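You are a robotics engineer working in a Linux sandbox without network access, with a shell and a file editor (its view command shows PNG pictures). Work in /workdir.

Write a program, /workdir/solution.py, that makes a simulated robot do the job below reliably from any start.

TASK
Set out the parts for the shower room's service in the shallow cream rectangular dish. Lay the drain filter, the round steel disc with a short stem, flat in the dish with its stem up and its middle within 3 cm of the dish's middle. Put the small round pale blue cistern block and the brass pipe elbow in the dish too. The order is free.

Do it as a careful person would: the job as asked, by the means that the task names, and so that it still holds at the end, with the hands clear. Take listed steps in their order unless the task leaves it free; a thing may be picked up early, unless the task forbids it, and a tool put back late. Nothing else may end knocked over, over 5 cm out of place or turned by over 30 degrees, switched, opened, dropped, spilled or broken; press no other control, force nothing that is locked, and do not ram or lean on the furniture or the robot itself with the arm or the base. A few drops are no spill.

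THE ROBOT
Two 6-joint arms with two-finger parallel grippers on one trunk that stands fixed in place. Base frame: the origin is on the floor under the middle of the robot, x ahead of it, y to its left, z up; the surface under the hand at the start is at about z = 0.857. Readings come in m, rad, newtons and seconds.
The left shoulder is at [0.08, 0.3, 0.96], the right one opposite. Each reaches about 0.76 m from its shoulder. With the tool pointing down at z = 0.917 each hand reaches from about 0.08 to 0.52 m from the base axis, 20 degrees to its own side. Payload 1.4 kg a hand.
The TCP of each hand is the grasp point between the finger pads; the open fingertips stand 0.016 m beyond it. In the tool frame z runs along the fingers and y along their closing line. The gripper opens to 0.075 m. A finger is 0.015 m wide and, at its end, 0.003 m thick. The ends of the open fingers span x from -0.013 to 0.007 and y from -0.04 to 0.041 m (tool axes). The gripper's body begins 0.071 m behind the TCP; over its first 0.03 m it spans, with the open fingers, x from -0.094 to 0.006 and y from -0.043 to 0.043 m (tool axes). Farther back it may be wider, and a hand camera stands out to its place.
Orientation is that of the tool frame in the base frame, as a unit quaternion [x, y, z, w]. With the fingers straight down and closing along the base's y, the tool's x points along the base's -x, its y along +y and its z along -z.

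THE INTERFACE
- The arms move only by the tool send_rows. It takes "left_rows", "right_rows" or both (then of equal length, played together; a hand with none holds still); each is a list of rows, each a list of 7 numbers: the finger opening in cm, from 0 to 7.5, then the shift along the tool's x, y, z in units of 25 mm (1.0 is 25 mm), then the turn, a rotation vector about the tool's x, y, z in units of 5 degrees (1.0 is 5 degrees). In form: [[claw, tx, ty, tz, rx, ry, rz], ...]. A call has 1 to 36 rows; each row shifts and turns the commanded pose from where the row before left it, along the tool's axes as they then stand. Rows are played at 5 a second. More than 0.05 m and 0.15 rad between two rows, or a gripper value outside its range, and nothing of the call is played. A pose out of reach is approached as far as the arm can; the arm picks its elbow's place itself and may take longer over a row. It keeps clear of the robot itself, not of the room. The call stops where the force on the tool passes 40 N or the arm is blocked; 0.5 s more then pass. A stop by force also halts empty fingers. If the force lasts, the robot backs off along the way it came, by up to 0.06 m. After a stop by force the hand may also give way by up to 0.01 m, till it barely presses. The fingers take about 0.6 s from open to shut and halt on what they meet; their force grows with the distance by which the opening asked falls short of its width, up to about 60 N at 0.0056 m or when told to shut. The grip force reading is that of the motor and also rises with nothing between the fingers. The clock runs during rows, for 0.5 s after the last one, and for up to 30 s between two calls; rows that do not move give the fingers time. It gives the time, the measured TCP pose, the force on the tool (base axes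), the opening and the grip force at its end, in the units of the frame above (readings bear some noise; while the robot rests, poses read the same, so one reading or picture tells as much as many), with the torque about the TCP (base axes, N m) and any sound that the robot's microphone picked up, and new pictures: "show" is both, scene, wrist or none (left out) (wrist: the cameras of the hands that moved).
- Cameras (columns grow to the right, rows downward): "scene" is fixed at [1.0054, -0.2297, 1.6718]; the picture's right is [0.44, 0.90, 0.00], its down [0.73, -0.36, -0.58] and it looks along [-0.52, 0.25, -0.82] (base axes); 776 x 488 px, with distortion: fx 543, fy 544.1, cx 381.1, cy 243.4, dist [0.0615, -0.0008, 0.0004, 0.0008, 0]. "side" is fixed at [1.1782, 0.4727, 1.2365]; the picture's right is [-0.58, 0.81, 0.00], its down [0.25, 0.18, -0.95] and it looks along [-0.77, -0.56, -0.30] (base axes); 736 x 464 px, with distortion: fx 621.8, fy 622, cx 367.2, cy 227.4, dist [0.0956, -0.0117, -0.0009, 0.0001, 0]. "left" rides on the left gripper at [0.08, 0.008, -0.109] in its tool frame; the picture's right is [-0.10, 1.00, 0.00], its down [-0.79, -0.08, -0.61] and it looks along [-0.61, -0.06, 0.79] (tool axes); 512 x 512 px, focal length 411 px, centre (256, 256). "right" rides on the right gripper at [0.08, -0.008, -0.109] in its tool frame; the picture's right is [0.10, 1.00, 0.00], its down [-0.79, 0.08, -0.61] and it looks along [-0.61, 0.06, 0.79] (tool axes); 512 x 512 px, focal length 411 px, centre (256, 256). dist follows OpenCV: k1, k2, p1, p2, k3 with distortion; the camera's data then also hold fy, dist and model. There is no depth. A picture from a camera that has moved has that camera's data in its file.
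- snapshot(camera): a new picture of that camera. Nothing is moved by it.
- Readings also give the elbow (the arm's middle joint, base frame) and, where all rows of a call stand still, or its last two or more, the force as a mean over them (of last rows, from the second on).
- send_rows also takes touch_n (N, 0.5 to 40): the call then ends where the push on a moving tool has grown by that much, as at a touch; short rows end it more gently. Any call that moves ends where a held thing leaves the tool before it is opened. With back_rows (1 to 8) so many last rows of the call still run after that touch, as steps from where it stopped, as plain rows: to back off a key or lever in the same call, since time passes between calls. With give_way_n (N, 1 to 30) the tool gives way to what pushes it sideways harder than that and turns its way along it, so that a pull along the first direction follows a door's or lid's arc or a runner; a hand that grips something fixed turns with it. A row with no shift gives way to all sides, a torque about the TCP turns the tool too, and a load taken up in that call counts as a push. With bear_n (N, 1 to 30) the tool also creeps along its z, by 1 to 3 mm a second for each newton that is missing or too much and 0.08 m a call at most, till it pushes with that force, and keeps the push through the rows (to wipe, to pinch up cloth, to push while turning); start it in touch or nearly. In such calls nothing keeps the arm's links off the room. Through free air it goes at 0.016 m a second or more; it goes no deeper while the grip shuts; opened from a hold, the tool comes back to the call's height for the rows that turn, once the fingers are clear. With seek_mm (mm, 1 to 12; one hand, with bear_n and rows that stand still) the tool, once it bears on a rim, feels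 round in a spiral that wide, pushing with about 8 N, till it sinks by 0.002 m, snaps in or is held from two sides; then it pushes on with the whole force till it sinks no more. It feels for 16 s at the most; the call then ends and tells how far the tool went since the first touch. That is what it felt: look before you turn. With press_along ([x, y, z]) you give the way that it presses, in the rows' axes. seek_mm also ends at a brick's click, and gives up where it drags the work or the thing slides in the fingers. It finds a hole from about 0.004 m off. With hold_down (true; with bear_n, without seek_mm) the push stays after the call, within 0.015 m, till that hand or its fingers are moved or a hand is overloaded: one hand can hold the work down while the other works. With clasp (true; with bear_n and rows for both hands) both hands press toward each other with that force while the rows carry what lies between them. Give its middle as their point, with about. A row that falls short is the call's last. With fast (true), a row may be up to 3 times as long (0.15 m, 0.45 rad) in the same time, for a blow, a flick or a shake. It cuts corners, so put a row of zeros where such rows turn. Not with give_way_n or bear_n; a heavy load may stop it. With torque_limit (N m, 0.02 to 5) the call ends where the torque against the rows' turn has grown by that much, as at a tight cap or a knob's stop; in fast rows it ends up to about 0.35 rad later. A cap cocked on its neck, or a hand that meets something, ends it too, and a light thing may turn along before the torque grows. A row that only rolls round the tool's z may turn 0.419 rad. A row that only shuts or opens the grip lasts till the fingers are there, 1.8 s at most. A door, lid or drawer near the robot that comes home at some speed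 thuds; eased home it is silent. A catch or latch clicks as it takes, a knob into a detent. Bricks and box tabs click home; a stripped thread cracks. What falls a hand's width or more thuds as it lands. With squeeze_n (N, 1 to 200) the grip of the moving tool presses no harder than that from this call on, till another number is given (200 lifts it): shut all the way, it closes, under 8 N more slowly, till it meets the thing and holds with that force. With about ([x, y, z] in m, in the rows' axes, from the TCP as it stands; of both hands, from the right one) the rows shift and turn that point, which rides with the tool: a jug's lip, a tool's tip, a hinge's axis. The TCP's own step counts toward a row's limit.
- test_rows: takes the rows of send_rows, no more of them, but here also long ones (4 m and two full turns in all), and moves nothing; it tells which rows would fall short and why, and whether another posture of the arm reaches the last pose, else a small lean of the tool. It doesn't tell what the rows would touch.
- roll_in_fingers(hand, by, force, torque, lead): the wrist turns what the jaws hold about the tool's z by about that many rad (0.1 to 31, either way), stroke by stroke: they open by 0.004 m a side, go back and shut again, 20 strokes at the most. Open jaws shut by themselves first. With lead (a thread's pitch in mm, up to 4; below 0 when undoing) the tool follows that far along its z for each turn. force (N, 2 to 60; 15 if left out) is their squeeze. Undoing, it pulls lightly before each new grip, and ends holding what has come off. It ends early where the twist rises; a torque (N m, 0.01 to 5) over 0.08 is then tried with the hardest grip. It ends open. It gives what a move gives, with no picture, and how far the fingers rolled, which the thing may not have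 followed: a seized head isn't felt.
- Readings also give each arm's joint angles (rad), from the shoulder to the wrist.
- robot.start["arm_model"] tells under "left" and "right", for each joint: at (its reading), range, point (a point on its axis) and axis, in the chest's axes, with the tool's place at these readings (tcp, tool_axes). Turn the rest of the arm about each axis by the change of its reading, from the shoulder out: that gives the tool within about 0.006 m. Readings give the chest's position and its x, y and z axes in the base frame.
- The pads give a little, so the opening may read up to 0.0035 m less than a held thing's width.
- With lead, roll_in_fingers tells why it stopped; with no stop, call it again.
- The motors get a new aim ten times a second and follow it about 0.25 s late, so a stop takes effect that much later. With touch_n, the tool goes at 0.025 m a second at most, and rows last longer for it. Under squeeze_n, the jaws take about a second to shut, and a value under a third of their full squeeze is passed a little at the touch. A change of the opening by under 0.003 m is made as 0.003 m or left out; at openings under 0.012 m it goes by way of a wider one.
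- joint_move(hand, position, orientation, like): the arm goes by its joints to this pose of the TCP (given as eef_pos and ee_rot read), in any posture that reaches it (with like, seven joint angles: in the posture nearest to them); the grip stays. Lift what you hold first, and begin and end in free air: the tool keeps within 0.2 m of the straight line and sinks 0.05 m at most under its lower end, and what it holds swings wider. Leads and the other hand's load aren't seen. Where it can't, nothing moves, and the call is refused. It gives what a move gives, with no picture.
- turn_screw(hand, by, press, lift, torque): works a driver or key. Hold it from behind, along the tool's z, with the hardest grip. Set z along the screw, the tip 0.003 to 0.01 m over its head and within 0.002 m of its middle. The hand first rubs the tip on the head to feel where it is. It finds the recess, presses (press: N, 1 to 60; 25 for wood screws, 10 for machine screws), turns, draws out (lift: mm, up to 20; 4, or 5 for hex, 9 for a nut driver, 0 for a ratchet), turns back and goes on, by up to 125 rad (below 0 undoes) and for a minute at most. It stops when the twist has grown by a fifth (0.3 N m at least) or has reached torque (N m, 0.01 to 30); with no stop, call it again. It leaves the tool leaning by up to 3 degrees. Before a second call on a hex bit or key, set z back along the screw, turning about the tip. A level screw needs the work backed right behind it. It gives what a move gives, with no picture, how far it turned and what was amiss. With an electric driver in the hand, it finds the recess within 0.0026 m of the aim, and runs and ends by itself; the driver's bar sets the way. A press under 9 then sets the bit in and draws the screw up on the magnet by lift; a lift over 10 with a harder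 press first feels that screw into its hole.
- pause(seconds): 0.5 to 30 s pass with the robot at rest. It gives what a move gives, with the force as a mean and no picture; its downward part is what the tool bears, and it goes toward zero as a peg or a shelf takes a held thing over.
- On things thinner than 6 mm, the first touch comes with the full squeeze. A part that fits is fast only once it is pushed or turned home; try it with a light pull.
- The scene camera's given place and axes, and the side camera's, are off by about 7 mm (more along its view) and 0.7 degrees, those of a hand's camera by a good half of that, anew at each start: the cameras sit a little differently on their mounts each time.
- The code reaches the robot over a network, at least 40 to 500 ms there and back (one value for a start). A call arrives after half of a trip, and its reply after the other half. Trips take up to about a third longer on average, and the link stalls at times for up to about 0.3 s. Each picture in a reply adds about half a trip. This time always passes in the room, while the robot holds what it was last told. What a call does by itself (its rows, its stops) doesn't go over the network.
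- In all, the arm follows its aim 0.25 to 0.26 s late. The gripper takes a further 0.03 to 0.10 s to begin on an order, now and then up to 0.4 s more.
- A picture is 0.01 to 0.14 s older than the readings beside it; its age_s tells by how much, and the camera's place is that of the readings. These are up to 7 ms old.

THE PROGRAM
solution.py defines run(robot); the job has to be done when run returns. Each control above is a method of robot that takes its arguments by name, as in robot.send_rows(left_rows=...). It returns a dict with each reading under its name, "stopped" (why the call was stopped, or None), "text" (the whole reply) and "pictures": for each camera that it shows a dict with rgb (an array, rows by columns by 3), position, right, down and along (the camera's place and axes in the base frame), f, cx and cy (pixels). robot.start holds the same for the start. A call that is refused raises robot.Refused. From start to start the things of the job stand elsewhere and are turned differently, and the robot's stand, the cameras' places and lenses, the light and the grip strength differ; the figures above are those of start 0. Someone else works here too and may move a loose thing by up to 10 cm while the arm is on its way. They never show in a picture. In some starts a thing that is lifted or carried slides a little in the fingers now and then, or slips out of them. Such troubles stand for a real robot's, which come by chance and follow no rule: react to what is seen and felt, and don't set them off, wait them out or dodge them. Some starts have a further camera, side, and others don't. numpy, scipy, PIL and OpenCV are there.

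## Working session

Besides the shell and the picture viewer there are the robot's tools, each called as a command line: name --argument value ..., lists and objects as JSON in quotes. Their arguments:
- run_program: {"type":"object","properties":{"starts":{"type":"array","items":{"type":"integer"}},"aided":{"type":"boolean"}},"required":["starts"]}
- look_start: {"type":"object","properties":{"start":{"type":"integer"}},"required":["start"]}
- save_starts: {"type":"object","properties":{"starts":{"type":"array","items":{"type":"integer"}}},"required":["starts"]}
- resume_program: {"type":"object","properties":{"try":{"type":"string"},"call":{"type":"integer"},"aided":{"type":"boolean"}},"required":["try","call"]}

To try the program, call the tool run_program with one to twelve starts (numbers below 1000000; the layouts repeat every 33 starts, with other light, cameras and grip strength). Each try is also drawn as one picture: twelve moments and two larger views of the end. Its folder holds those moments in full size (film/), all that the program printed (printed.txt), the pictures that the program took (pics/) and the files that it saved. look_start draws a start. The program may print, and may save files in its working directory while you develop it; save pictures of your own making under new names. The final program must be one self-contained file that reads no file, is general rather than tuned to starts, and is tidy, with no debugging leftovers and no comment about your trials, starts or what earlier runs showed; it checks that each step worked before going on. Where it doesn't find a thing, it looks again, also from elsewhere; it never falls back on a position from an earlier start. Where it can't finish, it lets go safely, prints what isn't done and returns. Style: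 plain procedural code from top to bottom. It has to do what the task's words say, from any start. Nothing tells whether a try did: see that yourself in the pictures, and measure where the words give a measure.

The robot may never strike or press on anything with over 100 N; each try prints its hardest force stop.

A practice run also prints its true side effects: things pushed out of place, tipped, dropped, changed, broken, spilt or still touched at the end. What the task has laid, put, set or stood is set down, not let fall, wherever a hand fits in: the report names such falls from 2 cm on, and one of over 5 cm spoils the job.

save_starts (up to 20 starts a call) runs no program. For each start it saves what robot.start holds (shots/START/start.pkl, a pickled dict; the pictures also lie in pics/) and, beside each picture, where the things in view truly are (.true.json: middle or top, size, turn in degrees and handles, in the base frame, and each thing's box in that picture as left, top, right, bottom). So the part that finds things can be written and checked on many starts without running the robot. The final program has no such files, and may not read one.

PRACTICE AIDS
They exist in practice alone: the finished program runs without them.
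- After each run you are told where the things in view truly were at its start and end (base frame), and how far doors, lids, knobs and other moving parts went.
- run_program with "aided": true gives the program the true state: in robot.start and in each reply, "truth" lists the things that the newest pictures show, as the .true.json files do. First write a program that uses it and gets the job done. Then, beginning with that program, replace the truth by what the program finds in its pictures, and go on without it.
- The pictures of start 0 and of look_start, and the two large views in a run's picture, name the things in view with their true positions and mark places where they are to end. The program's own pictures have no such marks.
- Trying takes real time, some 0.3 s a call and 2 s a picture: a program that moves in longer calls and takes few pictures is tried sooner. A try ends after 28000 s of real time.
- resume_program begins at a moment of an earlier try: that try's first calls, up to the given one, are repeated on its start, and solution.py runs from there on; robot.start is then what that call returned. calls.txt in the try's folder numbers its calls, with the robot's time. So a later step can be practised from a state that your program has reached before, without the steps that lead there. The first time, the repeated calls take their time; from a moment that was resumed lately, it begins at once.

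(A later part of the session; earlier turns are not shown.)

run_program --starts '[352,200,360,385]' --aided true

```text
start 352: the program ran to its end; ended at 196 s after 89 calls; force stops 0; side effects: none; picture: runs/042_start352/film.png
truly, at the start (base frame, m): drain hair trap middle [0.56, 0.208, 0.876], turned 168.0 degrees; cream welcome tray top [0.649, -0.026, 0.865], turned -91.0 degrees; cistern block middle [0.72, -0.253, 0.873], turned 24.0 degrees; cream welcome tray middle [0.649, -0.026, 0.871], turned -91.0 degrees; brass elbow middle [0.537, -0.251, 0.872], turned -59.0 degrees; plain soap round middle [0.78, 0.219, 0.87], turned 91.0 degrees; rechargeable cell middle [0.803, -0.319, 0.872], turned -90.0 degrees; rechargeable cell middle [0.804, -0.351, 0.872], turned -91.0 degrees; spare cells drawer middle [0.639, 0.568, 0.685], slid to 0.0 (shut 0.0, open 0.304); rechargeable cell middle [0.805, -0.388, 0.872], turned -93.0 degrees; plain soap round middle [0.796, 0.159, 0.87], turned 91.0 degrees; spare soaps drawer middle [0.652, -0.014, 0.685], slid to 0.0 (shut 0.0, open 0.304); travel bottle middle [0.828, 0.33, 0.909], turned 91.0 degrees; plain soap round middle [0.783, 0.099, 0.87], turned 91.0 degrees; travel bottle cap middle [0.828, 0.33, 0.954], turned 91.0 degrees; sewing things drawer middle [0.666, -0.596, 0.685], slid to 0.0 (shut 0.0, open 0.304)
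truly, at the end (base frame, m): drain hair trap middle [0.646, -0.03, 0.88], turned 139.0 degrees; cream welcome tray top [0.649, -0.026, 0.865], turned -91.0 degrees; cistern block middle [0.682, -0.101, 0.877], turned 18.0 degrees; cream welcome tray middle [0.649, -0.026, 0.871], turned -91.0 degrees; brass elbow middle [0.62, -0.103, 0.876], turned -54.0 degrees
truly, parts that move: spare cells drawer slides from 0 (shut) to 304 (open) mm: 0 at the start, 0 to 0 on the way, 0 at the end; spare soaps drawer slides from 0 (shut) to 304 (open) mm: 0 at the start, 0 to 0 on the way, 0 at the end; sewing things drawer slides from 0 (shut) to 304 (open) mm: 0 at the start, 0 to 0 on the way, 0 at the end; cell test key slides from 0 (shut) to 3 (open) mm: -0 at the start, -0 to -0 on the way, -0 at the end; door keys drawer slides from 0 (shut) to 304 (open) mm: 0 at the start, 0 to 0 on the way, 0 at the end

start 200: the program ran to its end; ended at 221 s after 97 calls; force stops 0; side effects: none; picture: runs/042_start200/film.png
truly, at the start (base frame, m): drain hair trap middle [0.701, 0.282, 0.875], turned 70.0 degrees; cream welcome tray top [0.66, -0.001, 0.865], turned 75.0 degrees; cistern block middle [0.751, -0.198, 0.872], turned -14.0 degrees; cream welcome tray middle [0.66, -0.001, 0.87], turned 75.0 degrees; brass elbow middle [0.597, -0.23, 0.871], turned -147.0 degrees; rechargeable cell middle [0.806, -0.343, 0.871], turned -96.0 degrees; rechargeable cell middle [0.803, -0.375, 0.871], turned -97.0 degrees; rechargeable cell middle [0.8, -0.412, 0.871], turned -98.0 degrees; sewing things drawer middle [0.64, -0.604, 0.685], slid to 0.0 (shut 0.0, open 0.304); spare soaps drawer middle [0.687, -0.024, 0.685], slid to 0.0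 (shut 0.0, open 0.304)
truly, at the end (base frame, m): drain hair trap middle [0.653, -0.015, 0.879], turned 45.0 degrees; cream welcome tray top [0.66, -0.001, 0.865], turned 75.0 degrees; cistern block middle [0.678, -0.063, 0.876], turned -10.0 degrees; cream welcome tray middle [0.66, -0.001, 0.87], turned 75.0 degrees; brass elbow middle [0.61, -0.06, 0.875], turned 163.0 degrees
truly, parts that move: sewing things drawer slides from 0 (shut) to 304 (open) mm: 0 at the start, 0 to 0 on the way, 0 at the end; spare soaps drawer slides from 0 (shut) to 304 (open) mm: 0 at the start, 0 to 0 on the way, 0 at the end; cell test key slides from 0 (shut) to 3 (open) mm: -0 at the start, -0 to -0 on the way, -0 at the end; door keys drawer slides from 0 (shut) to 304 (open) mm: 0 at the start, 0 to 0 on the way, 0 at the end

start 360: the program ran to its end; ended at 262 s after 122 calls; force stops 0; side effects: none; picture: runs/042_start360/film.png
truly, at the start (base frame, m): drain hair trap middle [0.519, 0.221, 0.872], turned 163.0 degrees; cream welcome tray top [0.687, 0.042, 0.861], turned 96.0 degrees; cistern block middle [0.76, -0.175, 0.869], turned 0.0 degrees; cream welcome tray middle [0.687, 0.042, 0.867], turned 96.0 degrees; brass elbow middle [0.705, -0.247, 0.868], turned 10.0 degrees; plain soap round middle [0.769, 0.303, 0.866], turned 96.0 degrees; plain soap round middle [0.79, 0.245, 0.866], turned 96.0 degrees; plain soap round middle [0.782, 0.184, 0.866], turned 96.0 degrees; spare soaps drawer middle [0.662, 0.059, 0.681], slid to 0.0 (shut 0.0, open 0.304); travel bottle middle [0.806, 0.418, 0.906], turned 96.0 degrees; travel bottle cap middle [0.806, 0.418, 0.95], turned 96.0 degrees; spare cells drawer middle [0.597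, 0.638, 0.681], slid to 0.0 (shut 0.0, open 0.304); travel bottle middle [0.798, 0.487, 0.906], turned 96.0 degrees; sewing things drawer middle [0.727, -0.519, 0.681], slid to 0.0 (shut 0.0, open 0.304); rechargeable cell middle [0.843, -0.263, 0.868], turned -86.0 degrees; rechargeable cell middle [0.84, -0.231, 0.868], turned -85.0 degrees
truly, at the end (base frame, m): drain hair trap middle [0.684, 0.05, 0.876], turned 151.0 degrees; cream welcome tray top [0.687, 0.042, 0.861], turned 96.0 degrees; cistern block middle [0.653, 0.097, 0.873], turned 22.0 degrees; cream welcome tray middle [0.687, 0.042, 0.867], turned 96.0 degrees; brass elbow middle [0.679, -0.031, 0.872], turned 39.0 degrees
truly, parts that move: spare soaps drawer slides from 0 (shut) to 304 (open) mm: 0 at the start, 0 to 0 on the way, 0 at the end; spare cells drawer slides from 0 (shut) to 304 (open) mm: 0 at the start, 0 to 0 on the way, 0 at the end; sewing things drawer slides from 0 (shut) to 304 (open) mm: 0 at the start, 0 to 0 on the way, 0 at the end; door keys drawer slides from 0 (shut) to 304 (open) mm: 0 at the start, 0 to 0 on the way, 0 at the end; cell test key slides from 0 (shut) to 3 (open) mm: -0 at the start, -0 to -0 on the way, -0 at the end

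start 385: the program ran to its end; ended at 188 s after 91 calls; force stops 0; side effects: none; picture: runs/042_start385/film.png
truly, at the start (base frame, m): drain hair trap middle [0.56, 0.208, 0.877], turned 168.0 degrees; cream welcome tray top [0.649, -0.026, 0.867], turned -91.0 degrees; cistern block middle [0.72, -0.253, 0.874], turned 24.0 degrees; cream welcome tray middle [0.649, -0.026, 0.872], turned -91.0 degrees; brass elbow middle [0.537, -0.251, 0.873], turned -59.0 degrees; plain soap round middle [0.78, 0.219, 0.871], turned 91.0 degrees; rechargeable cell middle [0.803, -0.319, 0.873], turned -90.0 degrees; rechargeable cell middle [0.804, -0.351, 0.873], turned -91.0 degrees; spare cells drawer middle [0.639, 0.568, 0.687], slid to 0.0 (shut 0.0, open 0.304); rechargeable cell middle [0.805, -0.388, 0.873], turned -93.0 degrees; plain soap round middle [0.796, 0.159, 0.871], turned 91.0 degrees; spare soaps drawer middle [0.652, -0.014, 0.687], slid to 0.0 (shut 0.0, open 0.304); plain soap round middle [0.783, 0.099, 0.871], turned 91.0 degrees; sewing things drawer middle [0.666, -0.596, 0.687], slid to 0.0 (shut 0.0, open 0.304); cell tray middle [0.843, -0.35, 0.871], turned -89.0 degrees
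truly, at the end (base frame, m): drain hair trap middle [0.645, -0.028, 0.881], turned 149.0 degrees; cream welcome tray top [0.649, -0.026, 0.867], turned -91.0 degrees; cistern block middle [0.613, -0.091, 0.878], turned 31.0 degrees; cream welcome tray middle [0.649, -0.026, 0.872], turned -91.0 degrees; brass elbow middle [0.67, -0.104, 0.877], turned -73.0 degrees
truly, parts that move: spare cells drawer slides from 0 (shut) to 304 (open) mm: 0 at the start, 0 to 0 on the way, 0 at the end; spare soaps drawer slides from 0 (shut) to 304 (open) mm: 0 at the start, 0 to 0 on the way, 0 at the end; sewing things drawer slides from 0 (shut) to 304 (open) mm: 0 at the start, 0 to 0 on the way, 0 at the end; door keys drawer slides from 0 (shut) to 304 (open) mm: 0 at the start, 0 to 0 on the way, 0 at the end; cell test key slides from 0 (shut) to 3 (open) mm: -0 at the start, -0 to -0 on the way, -0 at the end
```

```bash
cd /workdir && cp tools/final_040.txt solution.py; grep -h "HELD\|TRUTH\|closed\|STOP" runs/042_*/log.txt | cut -c1-170; grep -A16 "follow block" runs/042_start352/log.txt | cut -c1-150
```

```text
40  closed 0.0108 29.8
48  dishcheck [-1.  2.  0.] 0.79 0.75 HELD filter foot 36 tilt 5
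106  closed 0.0433 29.3
116  dishcheck [-1.  2.  0.] 0.79 0.79 HELD elbow foot 39 tilt 2
180  closed 0.0331 29.0
191  dishcheck [-1.  2.  0.] 0.78 0.8 HELD block foot 38 tilt 2
220 TRUTH OK filter -15,3 h4 tilt0 | elbow -70,33 h3 tilt0 | block -55,-33 h4 tilt0
61  closed 0.011 29.2
69  dishcheck [0. 0. 0.] 0.76 0.79 HELD filter foot 35 tilt 11
116  closed 0.0432 29.9
121  dishcheck [-1.  2.  0.] 0.78 0.78 HELD elbow foot 36 tilt 1
167  closed 0.0329 26.3
174  dishcheck [-1.  2.  0.] 0.76 0.76 HELD block foot 39 tilt 1
195 TRUTH OK filter 4,-3 h4 tilt0 | elbow 77,-28 h3 tilt0 | block 74,34 h4 tilt0
37  closed 0.0108 26.4
39 STOP stopped in row 5 (left hand): the held thing left the tool; the commanded pose is now the measured one clock: 39.1 left_eef_pos: [0.5153, 0.2222, 0.9135] left_ee_
100  closed 0.0106 27.7
109  dishcheck [ 2. -4.  0.] 0.71 0.71 HELD filter foot 42 tilt 14
163  closed 0.0391 27.2
171  dishcheck [ 1. -2.  0.] 0.65 0.66 HELD elbow foot 30 tilt 6
228  closed 0.0326 27.2
240  dishcheck [ 1. -2.  0.] 0.71 0.73 HELD block foot 33 tilt 1
261 TRUTH OK filter 8,2 h4 tilt0 | elbow -72,16 h3 tilt0 | block 58,28 h4 tilt0
53  closed 0.0108 26.5
60  dishcheck [ 0. -0.  0.] 0.76 0.76 HELD filter foot 34 tilt 11
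105  closed 0.0432 29.6
112  dishcheck [0. 0. 0.] 0.8 0.82 HELD elbow foot 38 tilt 5
159  closed 0.0331 27.1
166  dishcheck [ 0. -0.  0.] 0.81 0.81 HELD block foot 37 tilt 1
187 TRUTH OK filter 2,-4 h4 tilt0 | elbow 78,22 h3 tilt0 | block 66,-35 h4 tilt0
160  follow block [-1.4  1.2  0.7] 
162    move right [ 0.708 -0.253  0.912] [0.6 1.3 1.6] [ 0.5 -0.2 -0.6]
164    move right [ 0.708 -0.253  0.894] [-1.  -0.9 -1.8] [ 0.3 -0.7 -1.2]
165    move right [ 0.708 -0.253  0.884] [-1.2  1.4 -1.9] [ 0.6 -0.3 -0.5]
167  closed 0.0329 26.3
169    move right [ 0.707 -0.252  0.916] [-1.8 -1.2 -8.5] [ 1.  -0.8  0.2]
170    move right [ 0.707 -0.252  0.916] [-0.   0.6  4.7] [ 1.7 -0.4  3.1]
170  release right block cost 0.2 spot [-0.072 -0.036  0.004] swing -20.0 nod 0.0 spare 0.022
174    move right [ 0.669 -0.096  0.921] [-0.6 -0.5 -0.9] [ 1.7 -0.6  1.5]
174  dishcheck [-1.  2.  0.] 0.76 0.76 HELD block foot 39 tilt 1
178    down [-0.3 -0.9 -0. ] [6.2, 3.3, -0.5]
185  dishcheck [-1.  2.  0.] 0.87 0.87
185   see 30 dish [ 0.64  -0.024  0.864] 0.68
185  dish right shift [-6.9  2.  -0.7] twist [ 1.1  0.4 -0.7]
185   see 31 elbow [ 0.613 -0.101  0.877] 0.66
185   see 32 elbow [ 0.613 -0.101  0.878] 0.66
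185   see 33 filter [ 0.638 -0.029  0.867] 0.67
```

```bash
cd /workdir && cmp solution.py runs/041_start352/solution.py && echo same && grep -nE "DEV|LOG\(|SHOW\(|truth|open\(|pickle|imwrite|^import|^from|print\(" solution.py
```

```text
same
9:import cv2
10:import numpy as np
11:from scipy.spatial.transform import Rotation
1361:            print(f"An attempt on the {name} was broken off: {trouble}")
1367:            print(f"Not done: the {name} wasn't seen lying in the dish as asked.")
```

run_program --starts '[363,364,365,366,367,368,369,370,371,372,373]'

```text
start 363: the program ran to its end; ended at 165 s after 84 calls; force stops 0; side effects: none; picture: runs/043_start363/film.png
truly, at the start (base frame, m): drain hair trap middle [0.662, 0.261, 0.87], turned -14.0 degrees; cream welcome tray top [0.623, 0.015, 0.859], turned 81.0 degrees; cistern block middle [0.736, -0.2, 0.867], turned -92.0 degrees; cream welcome tray middle [0.623, 0.015, 0.865], turned 81.0 degrees; brass elbow middle [0.494, -0.264, 0.866], turned 107.0 degrees; rechargeable cell middle [0.775, -0.366, 0.865], turned -100.0 degrees; rechargeable cell middle [0.779, -0.329, 0.865], turned -99.0 degrees; rechargeable cell middle [0.782, -0.298, 0.865], turned -98.0 degrees; sewing things drawer middle [0.608, -0.553, 0.679], slid to 0.0 (shut 0.0, open 0.304); cell tray middle [0.818, -0.334, 0.864], turned -97.0 degrees; flat key middle [0.79, -0.449, 0.858], turned 103.0 degrees; plain soap round middle [0.834, 0.238, 0.864], turned 83.0 degrees; spare soaps drawer middle [0.675, 0.025, 0.679], slid to 0.0 (shut 0.0, open 0.304); torch switch middle [0.506, -0.733, 0.899], slid to -0.0 (shut 0.0, open 0.003); wind-up torch middle [0.538, -0.725, 0.877], turned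 -77.0 degrees
truly, at the end (base frame, m): drain hair trap middle [0.628, 0.008, 0.874], turned -30.0 degrees; cream welcome tray top [0.624, 0.015, 0.859], turned 81.0 degrees; cistern block middle [0.649, -0.073, 0.871], turned -107.0 degrees; cream welcome tray middle [0.624, 0.015, 0.865], turned 81.0 degrees; brass elbow middle [0.589, -0.058, 0.87], turned 73.0 degrees
truly, parts that move: sewing things drawer slides from 0 (shut) to 304 (open) mm: 0 at the start, 0 to 0 on the way, 0 at the end; spare soaps drawer slides from 0 (shut) to 304 (open) mm: 0 at the start, 0 to 0 on the way, 0 at the end; torch switch slides from 0 (shut) to 3 (open) mm: -0 at the start, -0 to -0 on the way, -0 at the end; door keys drawer slides from 0 (shut) to 304 (open) mm: 0 at the start, 0 to 0 on the way, 0 at the end; cell test key slides from 0 (shut) to 3 (open) mm: -0 at the start, -0 to -0 on the way, -0 at the end

start 364: the program ran to its end; ended at 217 s after 108 calls; force stops 0; side effects: none; picture: runs/043_start364/film.png
truly, at the start (base frame, m): drain hair trap middle [0.615, 0.297, 0.882], turned 134.0 degrees; cream welcome tray top [0.588, 0.046, 0.871], turned -174.0 degrees; cistern block middle [0.728, -0.095, 0.879], turned -84.0 degrees; cream welcome tray middle [0.588, 0.046, 0.877], turned -174.0 degrees; brass elbow middle [0.729, -0.244, 0.878], turned 140.0 degrees; plain soap round middle [0.778, 0.33, 0.876], turned 93.0 degrees; spare soaps drawer middle [0.657, 0.094, 0.691], slid to 0.0 (shut 0.0, open 0.304); sewing things drawer middle [0.684, -0.487, 0.691], slid to 0.0 (shut 0.0, open 0.304); plain soap round middle [0.784, 0.21, 0.876], turned 93.0 degrees; plain soap round middle [0.796, 0.271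, 0.876], turned 93.0 degrees; rechargeable cell middle [0.818, -0.276, 0.878], turned -91.0 degrees; rechargeable cell middle [0.816, -0.239, 0.878], turned -89.0 degrees; rechargeable cell middle [0.815, -0.207, 0.878], turned -89.0 degrees; travel bottle middle [0.823, 0.442, 0.915], turned 93.0 degrees
truly, at the end (base frame, m): drain hair trap middle [0.586, 0.042, 0.886], turned 118.0 degrees; cream welcome tray top [0.588, 0.046, 0.871], turned -174.0 degrees; cistern block middle [0.648, 0.023, 0.883], turned -62.0 degrees; cream welcome tray middle [0.588, 0.046, 0.877], turned -174.0 degrees; brass elbow middle [0.514, 0.032, 0.882], turned 150.0 degrees
truly, parts that move: spare soaps drawer slides from 0 (shut) to 304 (open) mm: 0 at the start, 0 to 0 on the way, 0 at the end; sewing things drawer slides from 0 (shut) to 304 (open) mm: 0 at the start, 0 to 0 on the way, 0 at the end; cell test key slides from 0 (shut) to 3 (open) mm: -0 at the start, -0 to -0 on the way, -0 at the end; door keys drawer slides from 0 (shut) to 304 (open) mm: 0 at the start, 0 to 0 on the way, 0 at the end

start 365: the program ran to its end; ended at 225 s after 99 calls; force stops 0; side effects: none; picture: runs/043_start365/film.png
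truly, at the start (base frame, m): drain hair trap middle [0.701, 0.282, 0.879], turned 70.0 degrees; cream welcome tray top [0.66, -0.001, 0.868], turned 75.0 degrees; cistern block middle [0.751, -0.198, 0.876], turned -14.0 degrees; cream welcome tray middle [0.66, -0.001, 0.874], turned 75.0 degrees; brass elbow middle [0.597, -0.23, 0.875], turned -147.0 degrees; rechargeable cell middle [0.806, -0.343, 0.875], turned -96.0 degrees; rechargeable cell middle [0.803, -0.375, 0.875], turned -97.0 degrees; rechargeable cell middle [0.8, -0.412, 0.875], turned -98.0 degrees; sewing things drawer middle [0.64, -0.604, 0.688], slid to 0.0 (shut 0.0, open 0.304); spare soaps drawer middle [0.687, -0.024, 0.688], slid to 0.0 (shut 0.0, open 0.304)
truly, at the end (base frame, m): drain hair trap middle [0.648, -0.01, 0.883], turned 46.0 degrees; cream welcome tray top [0.66, -0.001, 0.868], turned 75.0 degrees; cistern block middle [0.607, -0.052, 0.88], turned -16.0 degrees; cream welcome tray middle [0.66, -0.001, 0.874], turned 75.0 degrees; brass elbow middle [0.658, -0.07, 0.879], turned -133.0 degrees
truly, parts that move: sewing things drawer slides from 0 (shut) to 304 (open) mm: 0 at the start, 0 to 0 on the way, 0 at the end; spare soaps drawer slides from 0 (shut) to 304 (open) mm: 0 at the start, 0 to 0 on the way, 0 at the end; cell test key slides from 0 (shut) to 3 (open) mm: -0 at the start, -0 to -0 on the way, -0 at the end; door keys drawer slides from 0 (shut) to 304 (open) mm: 0 at the start, 0 to 0 on the way, 0 at the end

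start 366: the program ran to its end; ended at 188 s after 80 calls; force stops 0; side effects: none; picture: runs/043_start366/film.png
truly, at the start (base frame, m): drain hair trap middle [0.624, 0.243, 0.872], turned -112.0 degrees; cream welcome tray top [0.567, 0.033, 0.861], turned 105.0 degrees; cistern block middle [0.726, -0.206, 0.869], turned 154.0 degrees; cream welcome tray middle [0.567, 0.033, 0.867], turned 105.0 degrees; brass elbow middle [0.564, -0.268, 0.868], turned -34.0 degrees; plain soap round middle [0.762, 0.272, 0.866], turned 94.0 degrees; plain soap round middle [0.781, 0.213, 0.866], turned 94.0 degrees; plain soap round middle [0.771, 0.152, 0.866], turned 94.0 degrees; travel bottle middle [0.803, 0.385, 0.905], turned 94.0 degrees; spare soaps drawer middle [0.647, 0.032, 0.681], slid to 0.0 (shut 0.0, open 0.304); rechargeable cell middle [0.814, -0.264, 0.867], turned -87.0 degrees; rechargeable cell middle [0.817, -0.296, 0.867], turned -88.0 degrees; travel bottle cap middle [0.803, 0.385, 0.95], turned 94.0 degrees; rechargeable cell middle [0.819, -0.333, 0.867], turned -89.0 degrees; spare cells drawer middle [0.602, 0.612, 0.681], slid to 0.0 (shut 0.0, open 0.304); travel bottle middle [0.798, 0.455, 0.905], turned 94.0 degrees
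truly, at the end (base frame, m): drain hair trap middle [0.567, 0.035, 0.876], turned -134.0 degrees; cream welcome tray top [0.567, 0.033, 0.861], turned 105.0 degrees; cistern block middle [0.583, 0.099, 0.873], turned -176.0 degrees; cream welcome tray middle [0.567, 0.033, 0.867], turned 105.0 degrees; brass elbow middle [0.561, -0.046, 0.872], turned 61.0 degrees
truly, parts that move: spare soaps drawer slides from 0 (shut) to 304 (open) mm: 0 at the start, 0 to 0 on the way, 0 at the end; spare cells drawer slides from 0 (shut) to 304 (open) mm: 0 at the start, 0 to 0 on the way, 0 at the end; sewing things drawer slides from 0 (shut) to 304 (open) mm: 0 at the start, 0 to 0 on the way, 0 at the end; cell test key slides from 0 (shut) to 3 (open) mm: -0 at the start, -0 to -0 on the way, -0 at the end; door keys drawer slides from 0 (shut) to 304 (open) mm: 0 at the start, 0 to 0 on the way, 0 at the end

start 367: the program ran to its end; ended at 228 s after 112 calls; force stops 0; side effects: none; picture: runs/043_start367/film.png
truly, at the start (base frame, m): drain hair trap middle [0.599, -0.231, 0.879], turned 134.0 degrees; cream welcome tray top [0.559, -0.419, 0.868], turned -30.0 degrees; cistern block middle [0.463, -0.631, 0.876], turned 118.0 degrees; cream welcome tray middle [0.559, -0.419, 0.874], turned -30.0 degrees; brass elbow middle [0.3, -0.595, 0.875], turned 15.0 degrees; spare soaps drawer middle [0.572, -0.391, 0.688], slid to 0.0 (shut 0.0, open 0.304); plain soap round middle [0.745, -0.387, 0.873], turned 52.0 degrees; card stand middle [0.696, -0.513, 0.875], turned 52.0 degrees; plain soap round middle [0.794, -0.349, 0.873], turned 52.0 degrees; door keys drawer middle [0.572, -0.391, 0.516], slid to 0.0 (shut 0.0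, open 0.304); plain soap round middle [0.819, -0.292, 0.873], turned 52.0 degrees; cell tester middle [0.609, -0.674, 0.877], turned -139.0 degrees; rechargeable cell middle [0.496, -0.723, 0.875], turned -129.0 degrees
truly, at the end (base frame, m): drain hair trap middle [0.561, -0.409, 0.883], turned 87.0 degrees; cream welcome tray top [0.559, -0.419, 0.868], turned -30.0 degrees; cistern block middle [0.501, -0.361, 0.88], turned 149.0 degrees; cream welcome tray middle [0.559, -0.419, 0.874], turned -30.0 degrees; brass elbow middle [0.638, -0.426, 0.879], turned 69.0 degrees; spare soaps drawer middle [0.572, -0.391, 0.688], slid to 0.0 (shut 0.0, open 0.304)
truly, parts that move: spare soaps drawer slides from 0 (shut) to 304 (open) mm: 0 at the start, 0 to 0 on the way, 0 at the end; door keys drawer slides from 0 (shut) to 304 (open) mm: 0 at the start, 0 to 0 on the way, 0 at the end; cell test key slides from 0 (shut) to 3 (open) mm: -0 at the start, -0 to -0 on the way, -0 at the end; spare cells drawer slides from 0 (shut) to 304 (open) mm: 0 at the start, 0 to 0 on the way, 0 at the end

start 368: the program ran to its end; ended at 172 s after 90 calls; force stops 0; side effects: none; picture: runs/043_start368/film.png
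truly, at the start (base frame, m): drain hair trap middle [0.709, 0.294, 0.871], turned 29.0 degrees; cream welcome tray top [0.605, -0.024, 0.861], turned 11.0 degrees; cistern block middle [0.698, -0.253, 0.868], turned 65.0 degrees; cream welcome tray middle [0.605, -0.024, 0.866], turned 11.0 degrees; brass elbow middle [0.552, -0.342, 0.867], turned 74.0 degrees; rechargeable cell middle [0.764, -0.363, 0.867], turned -101.0 degrees; rechargeable cell middle [0.769, -0.326, 0.867], turned -99.0 degrees; rechargeable cell middle [0.773, -0.295, 0.867], turned -98.0 degrees; sewing things drawer middle [0.597, -0.549, 0.681], slid to 0.0 (shut 0.0, open 0.304); cell tray middle [0.808, -0.331, 0.865], turned -97.0 degrees; flat key middle [0.779, -0.446, 0.86], turned 103.0 degrees; spare soaps drawer middle [0.667, 0.029, 0.68], slid to 0.0 (shut 0.0, open 0.304); plain soap round middle [0.826, 0.241, 0.865], turned 83.0 degrees; wind-up torch middle [0.527, -0.721, 0.879], turned -77.0 degrees; bamboo toothbrush middle [0.795, -0.521, 0.864], turned 79.0 degrees; rechargeable cell middle [0.842, -0.371, 0.867], turned -100.0 degrees
truly, at the end (base frame, m): drain hair trap middle [0.61, -0.021, 0.875], turned -1.0 degrees; cream welcome tray top [0.605, -0.024, 0.861], turned 11.0 degrees; cistern block middle [0.685, -0.033, 0.872], turned 83.0 degrees; cream welcome tray middle [0.605, -0.024, 0.866], turned 11.0 degrees; brass elbow middle [0.533, -0.02, 0.871], turned 108.0 degrees
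truly, parts that move: sewing things drawer slides from 0 (shut) to 304 (open) mm: 0 at the start, 0 to 0 on the way, 0 at the end; spare soaps drawer slides from 0 (shut) to 304 (open) mm: 0 at the start, 0 to 0 on the way, 0 at the end; torch crank turns from -1e+06 (shut) to 1e+06 (open) degrees: -0 at the start, -0 to -0 on the way, -0 at the end; cell test key slides from 0 (shut) to 3 (open) mm: -0 at the start, -0 to -0 on the way, -0 at the end

start 369: the program ran to its end; ended at 190 s after 93 calls; force stops 0; side effects: none; picture: runs/043_start369/film.png
truly, at the start (base frame, m): drain hair trap middle [0.579, 0.289, 0.866], turned 175.0 degrees; cream welcome tray top [0.6, 0.05, 0.856], turned -52.0 degrees; cistern block middle [0.746, -0.125, 0.863], turned -118.0 degrees; cream welcome tray middle [0.6, 0.05, 0.861], turned -52.0 degrees; brass elbow middle [0.584, -0.177, 0.862], turned -139.0 degrees; plain soap round middle [0.78, 0.322, 0.86], turned 95.0 degrees; plain soap round middle [0.8, 0.263, 0.86], turned 95.0 degrees; spare soaps drawer middle [0.667, 0.081, 0.675], slid to 0.0 (shut 0.0, open 0.304); plain soap round middle [0.79, 0.202, 0.86], turned 95.0 degrees; sewing things drawer middle [0.718, -0.499, 0.676], slid to 0.0 (shut 0.0, open 0.304); rechargeable cell middle [0.843, -0.282, 0.862], turned -89.0 degrees; rechargeable cell middle [0.84, -0.245, 0.862], turned -87.0 degrees
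truly, at the end (base frame, m): drain hair trap middle [0.606, 0.049, 0.87], turned 153.0 degrees; cream welcome tray top [0.6, 0.05, 0.856], turned -52.0 degrees; cistern block middle [0.666, 0.016, 0.867], turned -105.0 degrees; cream welcome tray middle [0.6, 0.05, 0.861], turned -52.0 degrees; brass elbow middle [0.554, 0.093, 0.866], turned -132.0 degrees
truly, parts that move: spare soaps drawer slides from 0 (shut) to 304 (open) mm: 0 at the start, 0 to 0 on the way, 0 at the end; sewing things drawer slides from 0 (shut) to 304 (open) mm: 0 at the start, 0 to 0 on the way, 0 at the end; door keys drawer slides from 0 (shut) to 304 (open) mm: 0 at the start, 0 to 0 on the way, 0 at the end; cell test key slides from 0 (shut) to 3 (open) mm: -0 at the start, -0 to -0 on the way, -0 at the end

start 370: the program ran to its end; ended at 223 s after 112 calls; force stops 0; side effects: none; picture: runs/043_start370/film.png
truly, at the start (base frame, m): drain hair trap middle [0.52, 0.302, 0.885], turned -94.0 degrees; cream welcome tray top [0.653, 0.014, 0.874], turned 160.0 degrees; cistern block middle [0.764, -0.199, 0.882], turned -176.0 degrees; cream welcome tray middle [0.653, 0.014, 0.88], turned 160.0 degrees; brass elbow middle [0.622, -0.179, 0.881], turned 140.0 degrees; spare cells drawer middle [0.603, 0.708, 0.694], slid to 0.0 (shut 0.0, open 0.304); sewing things drawer middle [0.715, -0.451, 0.694], slid to 0.0 (shut 0.0, open 0.304); torch switch middle [0.653, -0.648, 0.914], slid to -0.0 (shut 0.0, open 0.003); wind-up torch middle [0.683, -0.634, 0.892], turned -64.0 degrees; rechargeable cell middle [0.839, -0.233, 0.881], turned -88.0 degrees
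truly, at the end (base frame, m): drain hair trap middle [0.654, 0.014, 0.889], turned -121.0 degrees; cream welcome tray top [0.652, 0.019, 0.874], turned 162.0 degrees; cistern block middle [0.705, -0.036, 0.886], turned -153.0 degrees; cream welcome tray middle [0.652, 0.019, 0.88], turned 162.0 degrees; brass elbow middle [0.583, 0.024, 0.885], turned 85.0 degrees
truly, parts that move: spare cells drawer slides from 0 (shut) to 304 (open) mm: 0 at the start, 0 to 0 on the way, 0 at the end; sewing things drawer slides from 0 (shut) to 304 (open) mm: 0 at the start, 0 to 0 on the way, 0 at the end; torch switch slides from 0 (shut) to 3 (open) mm: -0 at the start, -0 to -0 on the way, -0 at the end; spare soaps drawer slides from 0 (shut) to 304 (open) mm: 0 at the start, 0 to 0 on the way, 0 at the end; door keys drawer slides from 0 (shut) to 304 (open) mm: 0 at the start, 0 to 0 on the way, 0 at the end; cell test key slides from 0 (shut) to 3 (open) mm: -0 at the start, -0 to -0 on the way, -0 at the end

start 371: the program ran to its end; ended at 208 s after 106 calls; force stops 0; side effects: none; picture: runs/043_start371/film.png
truly, at the start (base frame, m): drain hair trap middle [0.596, 0.143, 0.882], turned -121.0 degrees; cream welcome tray top [0.672, -0.103, 0.871], turned 14.0 degrees; cistern block middle [0.77, -0.28, 0.879], turned -153.0 degrees; cream welcome tray middle [0.672, -0.103, 0.877], turned 14.0 degrees; brass elbow middle [0.563, -0.313, 0.878], turned 175.0 degrees; spare cells drawer middle [0.618, 0.54, 0.691], slid to 0.0 (shut 0.0, open 0.304); plain soap round middle [0.787, 0.204, 0.876], turned 96.0 degrees; travel bottle middle [0.825, 0.319, 0.916], turned 96.0 degrees; travel bottle middle [0.818, 0.389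, 0.916], turned 96.0 degrees; spare soaps drawer middle [0.679, -0.039, 0.691], slid to 0.0 (shut 0.0, open 0.304); travel bottle cap middle [0.825, 0.319, 0.96], turned 96.0 degrees; travel bottle cap middle [0.818, 0.389, 0.96], turned 96.0 degrees; plain soap round middle [0.808, 0.146, 0.876], turned 96.0 degrees; travel bottle middle [0.81, 0.458, 0.916], turned 96.0 degrees; alarm test key middle [0.547, 0.718, 0.904], slid to -0.0 (shut 0.0, open 0.003); travel bottle cap middle [0.81, 0.458, 0.96], turned 96.0 degrees
truly, at the end (base frame, m): drain hair trap middle [0.671, -0.103, 0.886], turned -149.0 degrees; cream welcome tray top [0.672, -0.103, 0.871], turned 14.0 degrees; cistern block middle [0.584, -0.098, 0.883], turned -133.0 degrees; cream welcome tray middle [0.672, -0.103, 0.877], turned 14.0 degrees; brass elbow middle [0.613, -0.147, 0.882], turned -171.0 degrees
truly, parts that move: spare cells drawer slides from 0 (shut) to 304 (open) mm: 0 at the start, 0 to 0 on the way, 0 at the end; spare soaps drawer slides from 0 (shut) to 304 (open) mm: 0 at the start, 0 to 0 on the way, 0 at the end; alarm test key slides from 0 (shut) to 3 (open) mm: -0 at the start, -0 to -0 on the way, -0 at the end; cell test key slides from 0 (shut) to 3 (open) mm: -0 at the start, -0 to -0 on the way, -0 at the end; door keys drawer slides from 0 (shut) to 304 (open) mm: 0 at the start, 0 to 0 on the way, 0 at the end

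start 372: the program ran to its end; ended at 206 s after 96 calls; force stops 0; side effects: none; picture: runs/043_start372/film.png
truly, at the start (base frame, m): drain hair trap middle [0.655, 0.241, 0.882], turned -165.0 degrees; cream welcome tray top [0.635, -0.089, 0.871], turned 109.0 degrees; cistern block middle [0.771, -0.273, 0.879], turned -81.0 degrees; cream welcome tray middle [0.635, -0.089, 0.877], turned 109.0 degrees; brass elbow middle [0.696, -0.377, 0.878], turned -101.0 degrees; spare cells drawer middle [0.626, 0.521, 0.691], slid to 0.0 (shut 0.0, open 0.304); plain soap round middle [0.785, 0.181, 0.876], turned 94.0 degrees; spare soaps drawer middle [0.67, -0.059, 0.691], slid to 0.0 (shut 0.0, open 0.304); travel bottle middle [0.822, 0.364, 0.915], turned 94.0 degrees; travel bottle middle [0.827, 0.294, 0.915], turned 94.0 degrees; alarm test key middle [0.56, 0.701, 0.903], slid to -0.0 (shut 0.0, open 0.003); travel bottle cap middle [0.822, 0.364, 0.96], turned 94.0 degrees; travel bottle cap middle [0.827, 0.294, 0.96], turned 94.0 degrees; travel bottle middle [0.816, 0.434, 0.915], turned 94.0 degrees; rechargeable cell middle [0.837, -0.355, 0.877], turned -87.0 degrees; plain soap round middle [0.805, 0.122, 0.876], turned 94.0 degrees
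truly, at the end (base frame, m): drain hair trap middle [0.633, -0.085, 0.886], turned 157.0 degrees; cream welcome tray top [0.635, -0.089, 0.871], turned 109.0 degrees; cistern block middle [0.696, -0.14, 0.883], turned -47.0 degrees; cream welcome tray middle [0.635, -0.089, 0.877], turned 109.0 degrees; brass elbow middle [0.63, -0.173, 0.882], turned -79.0 degrees
truly, parts that move: spare cells drawer slides from 0 (shut) to 304 (open) mm: 0 at the start, 0 to 0 on the way, 0 at the end; spare soaps drawer slides from 0 (shut) to 304 (open) mm: 0 at the start, 0 to 0 on the way, 0 at the end; alarm test key slides from 0 (shut) to 3 (open) mm: -0 at the start, -0 to -0 on the way, -0 at the end; cell test key slides from 0 (shut) to 3 (open) mm: -0 at the start, -0 to -0 on the way, -0 at the end; door keys drawer slides from 0 (shut) to 304 (open) mm: 0 at the start, 0 to 0 on the way, 0 at the end

start 373: the program ran to its end; ended at 166 s after 83 calls; force stops 0; side effects: none; picture: runs/043_start373/film.png
truly, at the start (base frame, m): drain hair trap middle [0.691, -0.139, 0.871], turned -121.0 degrees; cream welcome tray top [0.539, -0.378, 0.86], turned 46.0 degrees; cistern block middle [0.47, -0.61, 0.868], turned -73.0 degrees; cream welcome tray middle [0.539, -0.378, 0.866], turned 46.0 degrees; brass elbow middle [0.343, -0.505, 0.867], turned 131.0 degrees; spare soaps drawer middle [0.558, -0.394, 0.68], slid to 0.0 (shut 0.0, open 0.304); plain soap round middle [0.731, -0.395, 0.865], turned 50.0 degrees; card stand middle [0.678, -0.519, 0.867], turned 50.0 degrees; plain soap round middle [0.781, -0.358, 0.865], turned 50.0 degrees; plain soap round middle [0.808, -0.302, 0.865], turned 50.0 degrees; door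 keys drawer middle [0.558, -0.394, 0.507], slid to 0.0 (shut 0.0, open 0.304); cell tester middle [0.587, -0.678, 0.869], turned -141.0 degrees; rechargeable cell middle [0.472, -0.724, 0.867], turned -131.0 degrees; cell test key middle [0.583, -0.699, 0.884], slid to -0.0 (shut 0.0, open 0.003)
truly, at the end (base frame, m): drain hair trap middle [0.548, -0.375, 0.875], turned -146.0 degrees; cream welcome tray top [0.539, -0.378, 0.86], turned 46.0 degrees; cistern block middle [0.613, -0.343, 0.872], turned -39.0 degrees; cream welcome tray middle [0.539, -0.378, 0.866], turned 46.0 degrees; brass elbow middle [0.487, -0.411, 0.871], turned 143.0 degrees; spare soaps drawer middle [0.558, -0.394, 0.68], slid to 0.0 (shut 0.0, open 0.304); card stand middle [0.678, -0.519, 0.867], turned 50.0 degrees; plain soap round middle [0.731, -0.395, 0.865], turned 50.0 degrees
truly, parts that move: spare soaps drawer slides from 0 (shut) to 304 (open) mm: 0 at the start, 0 to 0 on the way, 0 at the end; door keys drawer slides from 0 (shut) to 304 (open) mm: 0 at the start, 0 to 0 on the way, 0 at the end; cell test key slides from 0 (shut) to 3 (open) mm: -0 at the start, -0 to -0 on the way, -0 at the end; spare cells drawer slides from 0 (shut) to 304 (open) mm: 0 at the start, 0 to 0 on the way, 0 at the end
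```

```bash
cd /workdir && cmp tools/final_040.txt solution.py && echo same && wc -l solution.py && cat tools/ends.py && ls && python3 tools/ends.py 043
```

```text
same
1367 solution.py
import sys,glob,re,os; sys.path.insert(0,'/workdir/tools')
from common import *
ims=[]
for d in sorted(glob.glob(f'/workdir/runs/{sys.argv[1]}_start*')):
    f=sorted(p for p in glob.glob(d+'/pics/*.png') if 'left' in p or 'right' in p)
    if len(f)<3: continue
    im=cv2.imread(f[-1])[::-1,::-1][170:].copy(); cv2.putText(im,d.split('_')[-1],(4,330),0,0.7,(0,0,255),2); ims.append(im)
    print(d.split('/')[-1],' '.join(os.path.basename(p)[:3].lstrip('0')+os.path.basename(p)[4] for p in sorted(glob.glob(d+'/pics/*.png'))))
cv2.imwrite('/workdir/view/a.png',mont(ims,3))
pics
runs
shots
solution.py
src
start0
tools
view
043_start363 l r s s 6s 9l 10s 12l 15l 25s 36l 37s 40s 43r 44s 46r 49r 59s 67r 68s 71s 74r 75s 78r 80r 92s 101r 102s
043_start364 l r s s 6s 9l 10s 12l 15l 29s 32l 33s 35l 38l 48s 59l 60s 62s 65r 66s 68r 71r 83s 93r 94s 97s 100r 101s 103r 106r 120s 127r 128s
043_start365 l r s s 6s 9l 10s 13l 15l 26s 36l 37s 40s 43r 44s 47r 50r 54s 57r 58s 60r 63r 75s 83r 84s 87s 89r 90s 92r 95r 109s 120r 121s
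043_start366 l r s s 6s 9l 10s 13l 15l 26s 36l 37s 39s 42r 43s 46r 49r 60s 68r 69s 72s 75r 76s 79r 81r 90s 99r 100s
043_start367 l r s s 6s 9r 10s 12r 15r 18s 21r 22s 25r 27r 40s 43r 44s 46r 49r 59s 70r 71s 73s 76r 77s 79r 82r 91s 101r 102s 104s 106r 107s 109r 112r 121s 132r 133s
043_start368 l r s s 6s 9l 10s 13l 15l 26s 37l 38s 41s 44r 45s 47r 50r 62s 72r 73s 76s 79r 80s 83r 85r 99s 108r 109s
043_start369 l r s s 6s 9l 10s 12l 15l 27s 38l 39s 41s 44r 45s 47r 51r 61s 72r 73s 76s 79r 80s 83r 85r 103s 113r 114s
043_start370 l r s s 6s 9l 10s 12l 15l 24s 35l 36s 39s 42r 43s 45r 48r 57s 66r 67s 70s 73r 74s 76r 79r 93s 102r 103s 105s 107r 108s 110r 113r 122s 132r 133s
043_start371 l r s s 6s 9r 10s 12r 15r 26s 35r 36s 39s 42r 43s 45r 48r 58s 67r 68s 71s 74r 75s 78r 81r 93s 95r 96s 98r 101r 113s 124r 125s
043_start372 l r s s 6s 9l 10s 13l 15l 25s 33l 34s 37s 40r 41s 44r 46r 50s 53r 54s 56r 59r 68s 76r 77s 80s 82r 83s 86r 88r 108s 115r 117s
043_start373 l r s s 6s 9r 10s 13r 15r 24s 35r 36s 38s 41r 42s 44r 48r 57s 67r 68s 71s 74r 75s 78r 80r 91s 101r 102s
```

View /workdir/view/a.png

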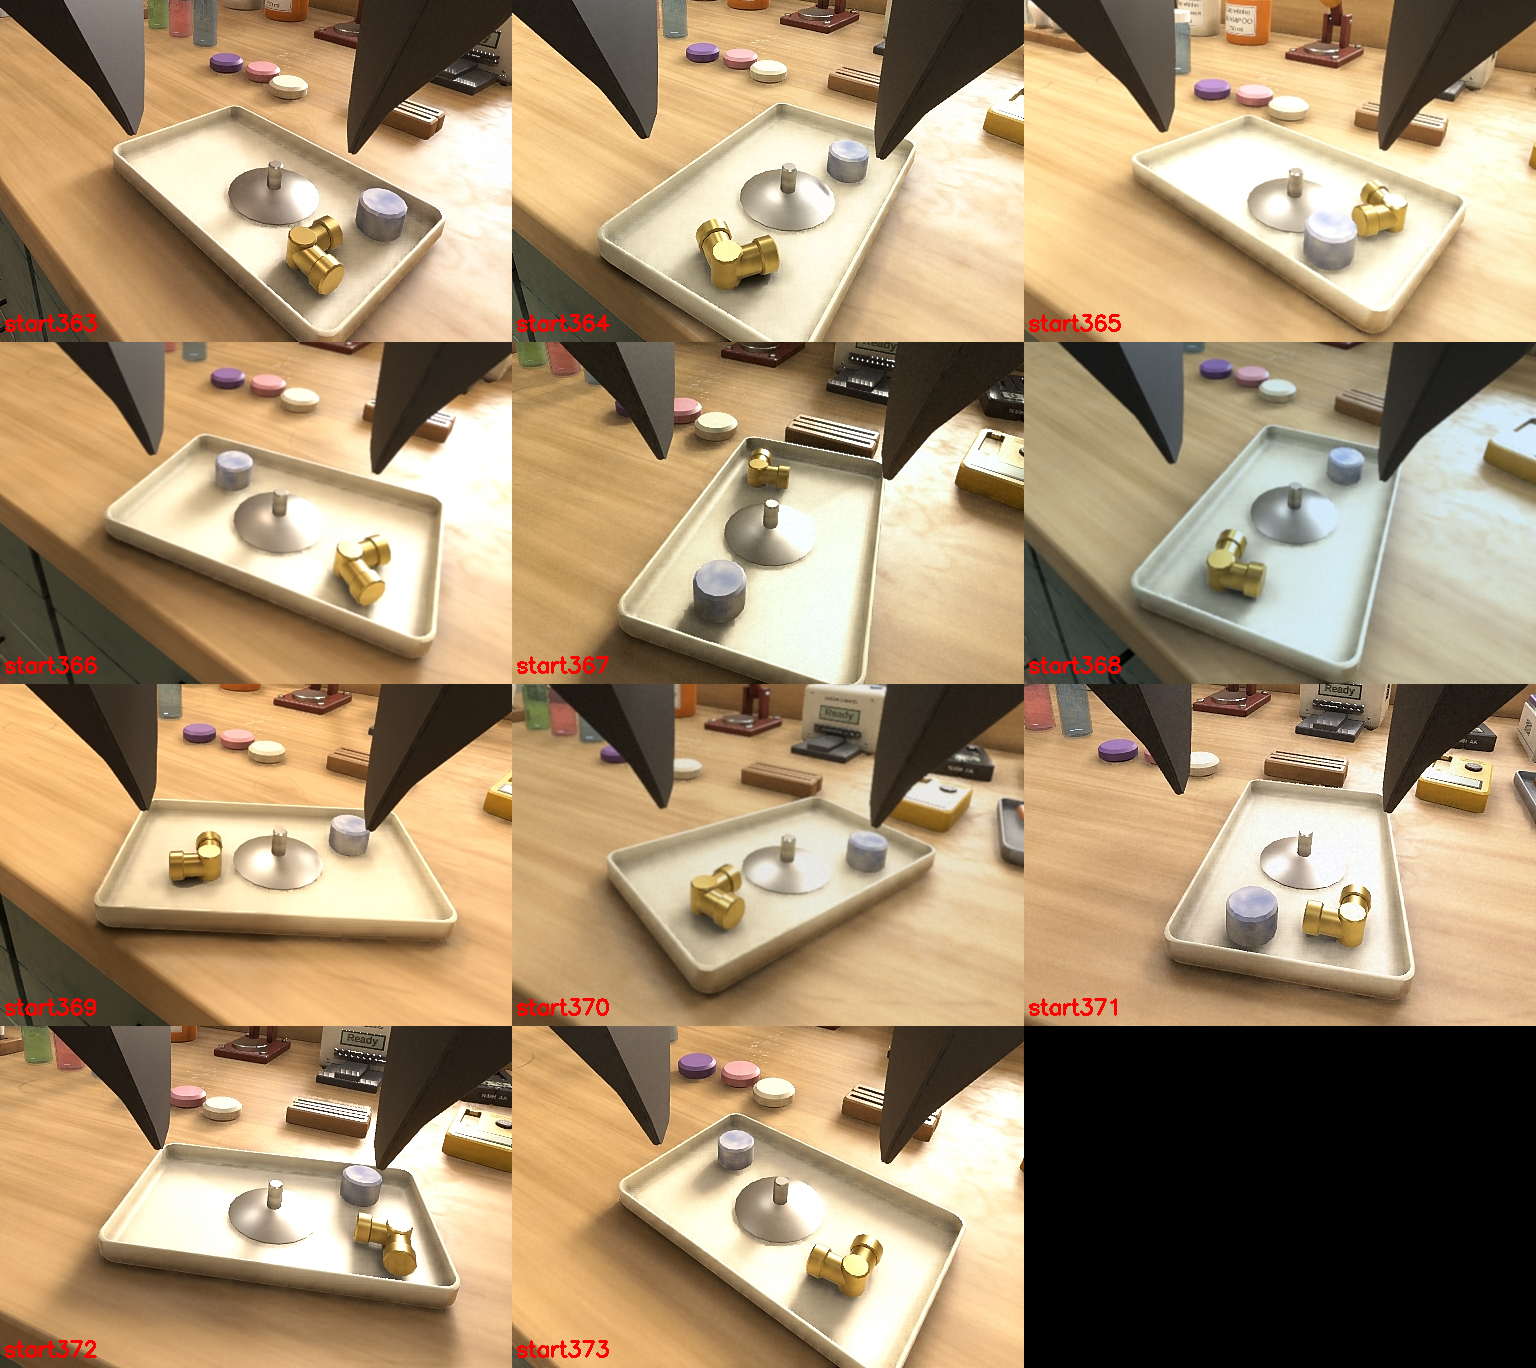

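```bash
cd /workdir && for d in runs/040_* runs/041_* runs/043_*; do echo "== $d"; cat $d/printed.txt; done; ls runs/043_start364; ls runs | tail -50
```

```text
== runs/040_start341
== runs/040_start342
== runs/040_start343
== runs/040_start344
== runs/040_start345
== runs/040_start346
== runs/040_start347
== runs/040_start348
== runs/040_start349
== runs/040_start350
== runs/040_start351
== runs/041_start352
== runs/041_start353
== runs/041_start354
== runs/041_start355
== runs/041_start356
== runs/041_start357
== runs/041_start358
== runs/041_start359
== runs/041_start360
== runs/041_start361
== runs/041_start362
== runs/043_start363
== runs/043_start364
== runs/043_start365
== runs/043_start366
== runs/043_start367
== runs/043_start368
== runs/043_start369
== runs/043_start370
== runs/043_start371
== runs/043_start372
== runs/043_start373
calls.txt
film
film.png
pics
printed.txt
solution.py
037_start200
038_start330
038_start331
038_start332
038_start333
038_start334
038_start335
038_start336
038_start337
038_start338
038_start339
038_start340
039_start335
040_start341
040_start342
040_start343
040_start344
040_start345
040_start346
040_start347
040_start348
040_start349
040_start350
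040_start351
041_start352
041_start353
041_start354
041_start355
041_start356
041_start357
041_start358
041_start359
041_start360
041_start361
041_start362
042_start200
042_start352
042_start360
042_start385
043_start363
043_start364
043_start365
043_start366
043_start367
043_start368
043_start369
043_start370
043_start371
043_start372
043_start373
```

```bash
cd /workdir && cat > /tmp/rep.py <<'EOF'
import sys,glob,os; sys.path.insert(0,'/workdir/tools')
from common import *
sel={'364':['015_left','029_scene','032_left','038_left'],
     '365':['050_right','054_scene','057_right','063_right'],
     '367':['015_right','018_scene','027_right','049_right'],
     '367b':['082_right','091_scene','101_right','112_right'],
     '370':['079_right','093_scene','102_right','113_right'],
     '371':['081_right','093_scene','095_right','101_right'],
     '372':['046_right','050_scene','053_right','059_right']}
rows=[]
for s,fs in sel.items():
    r=[]
    for f in fs:
        p=f'/workdir/runs/043_start{s[:3]}/pics/{f}.png'
        im=cv2.imread(p)
        if 'scene' not in f: im=im[::-1,::-1][170:].copy()
        im=cv2.resize(im,(480,310))
        cv2.putText(im,s+' '+f,(4,300),0,0.7,(0,0,255),2); r.append(im)
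    rows.append(np.hstack(r))
cv2.imwrite('/workdir/view/b.png',np.vstack(rows[:4]))
cv2.imwrite('/workdir/view/c.png',np.vstack(rows[4:]))
EOF
python3 /tmp/rep.py; for s in 364 365 367 370 371 372; do echo == $s; grep -n -i -E "left the|leaves|slip|stop" runs/043_start$s/calls.txt | cut -c1-220 | head; done; head -5 runs/043_start364/calls.txt | cut -c1-300; for d in runs/042_*; do cmp -s $d/solution.py solution.py && echo "$d same" || echo "$d differs"; done
```

```text
== 364
== 365
== 367
== 370
== 371
== 372
1 1.8 s send_rows
2 3.3 s send_rows
3 4.7 s send_rows
4 6.3 s send_rows
5 6.4 s snapshot
runs/042_start200 differs
runs/042_start352 differs
runs/042_start360 differs
runs/042_start385 differs
```

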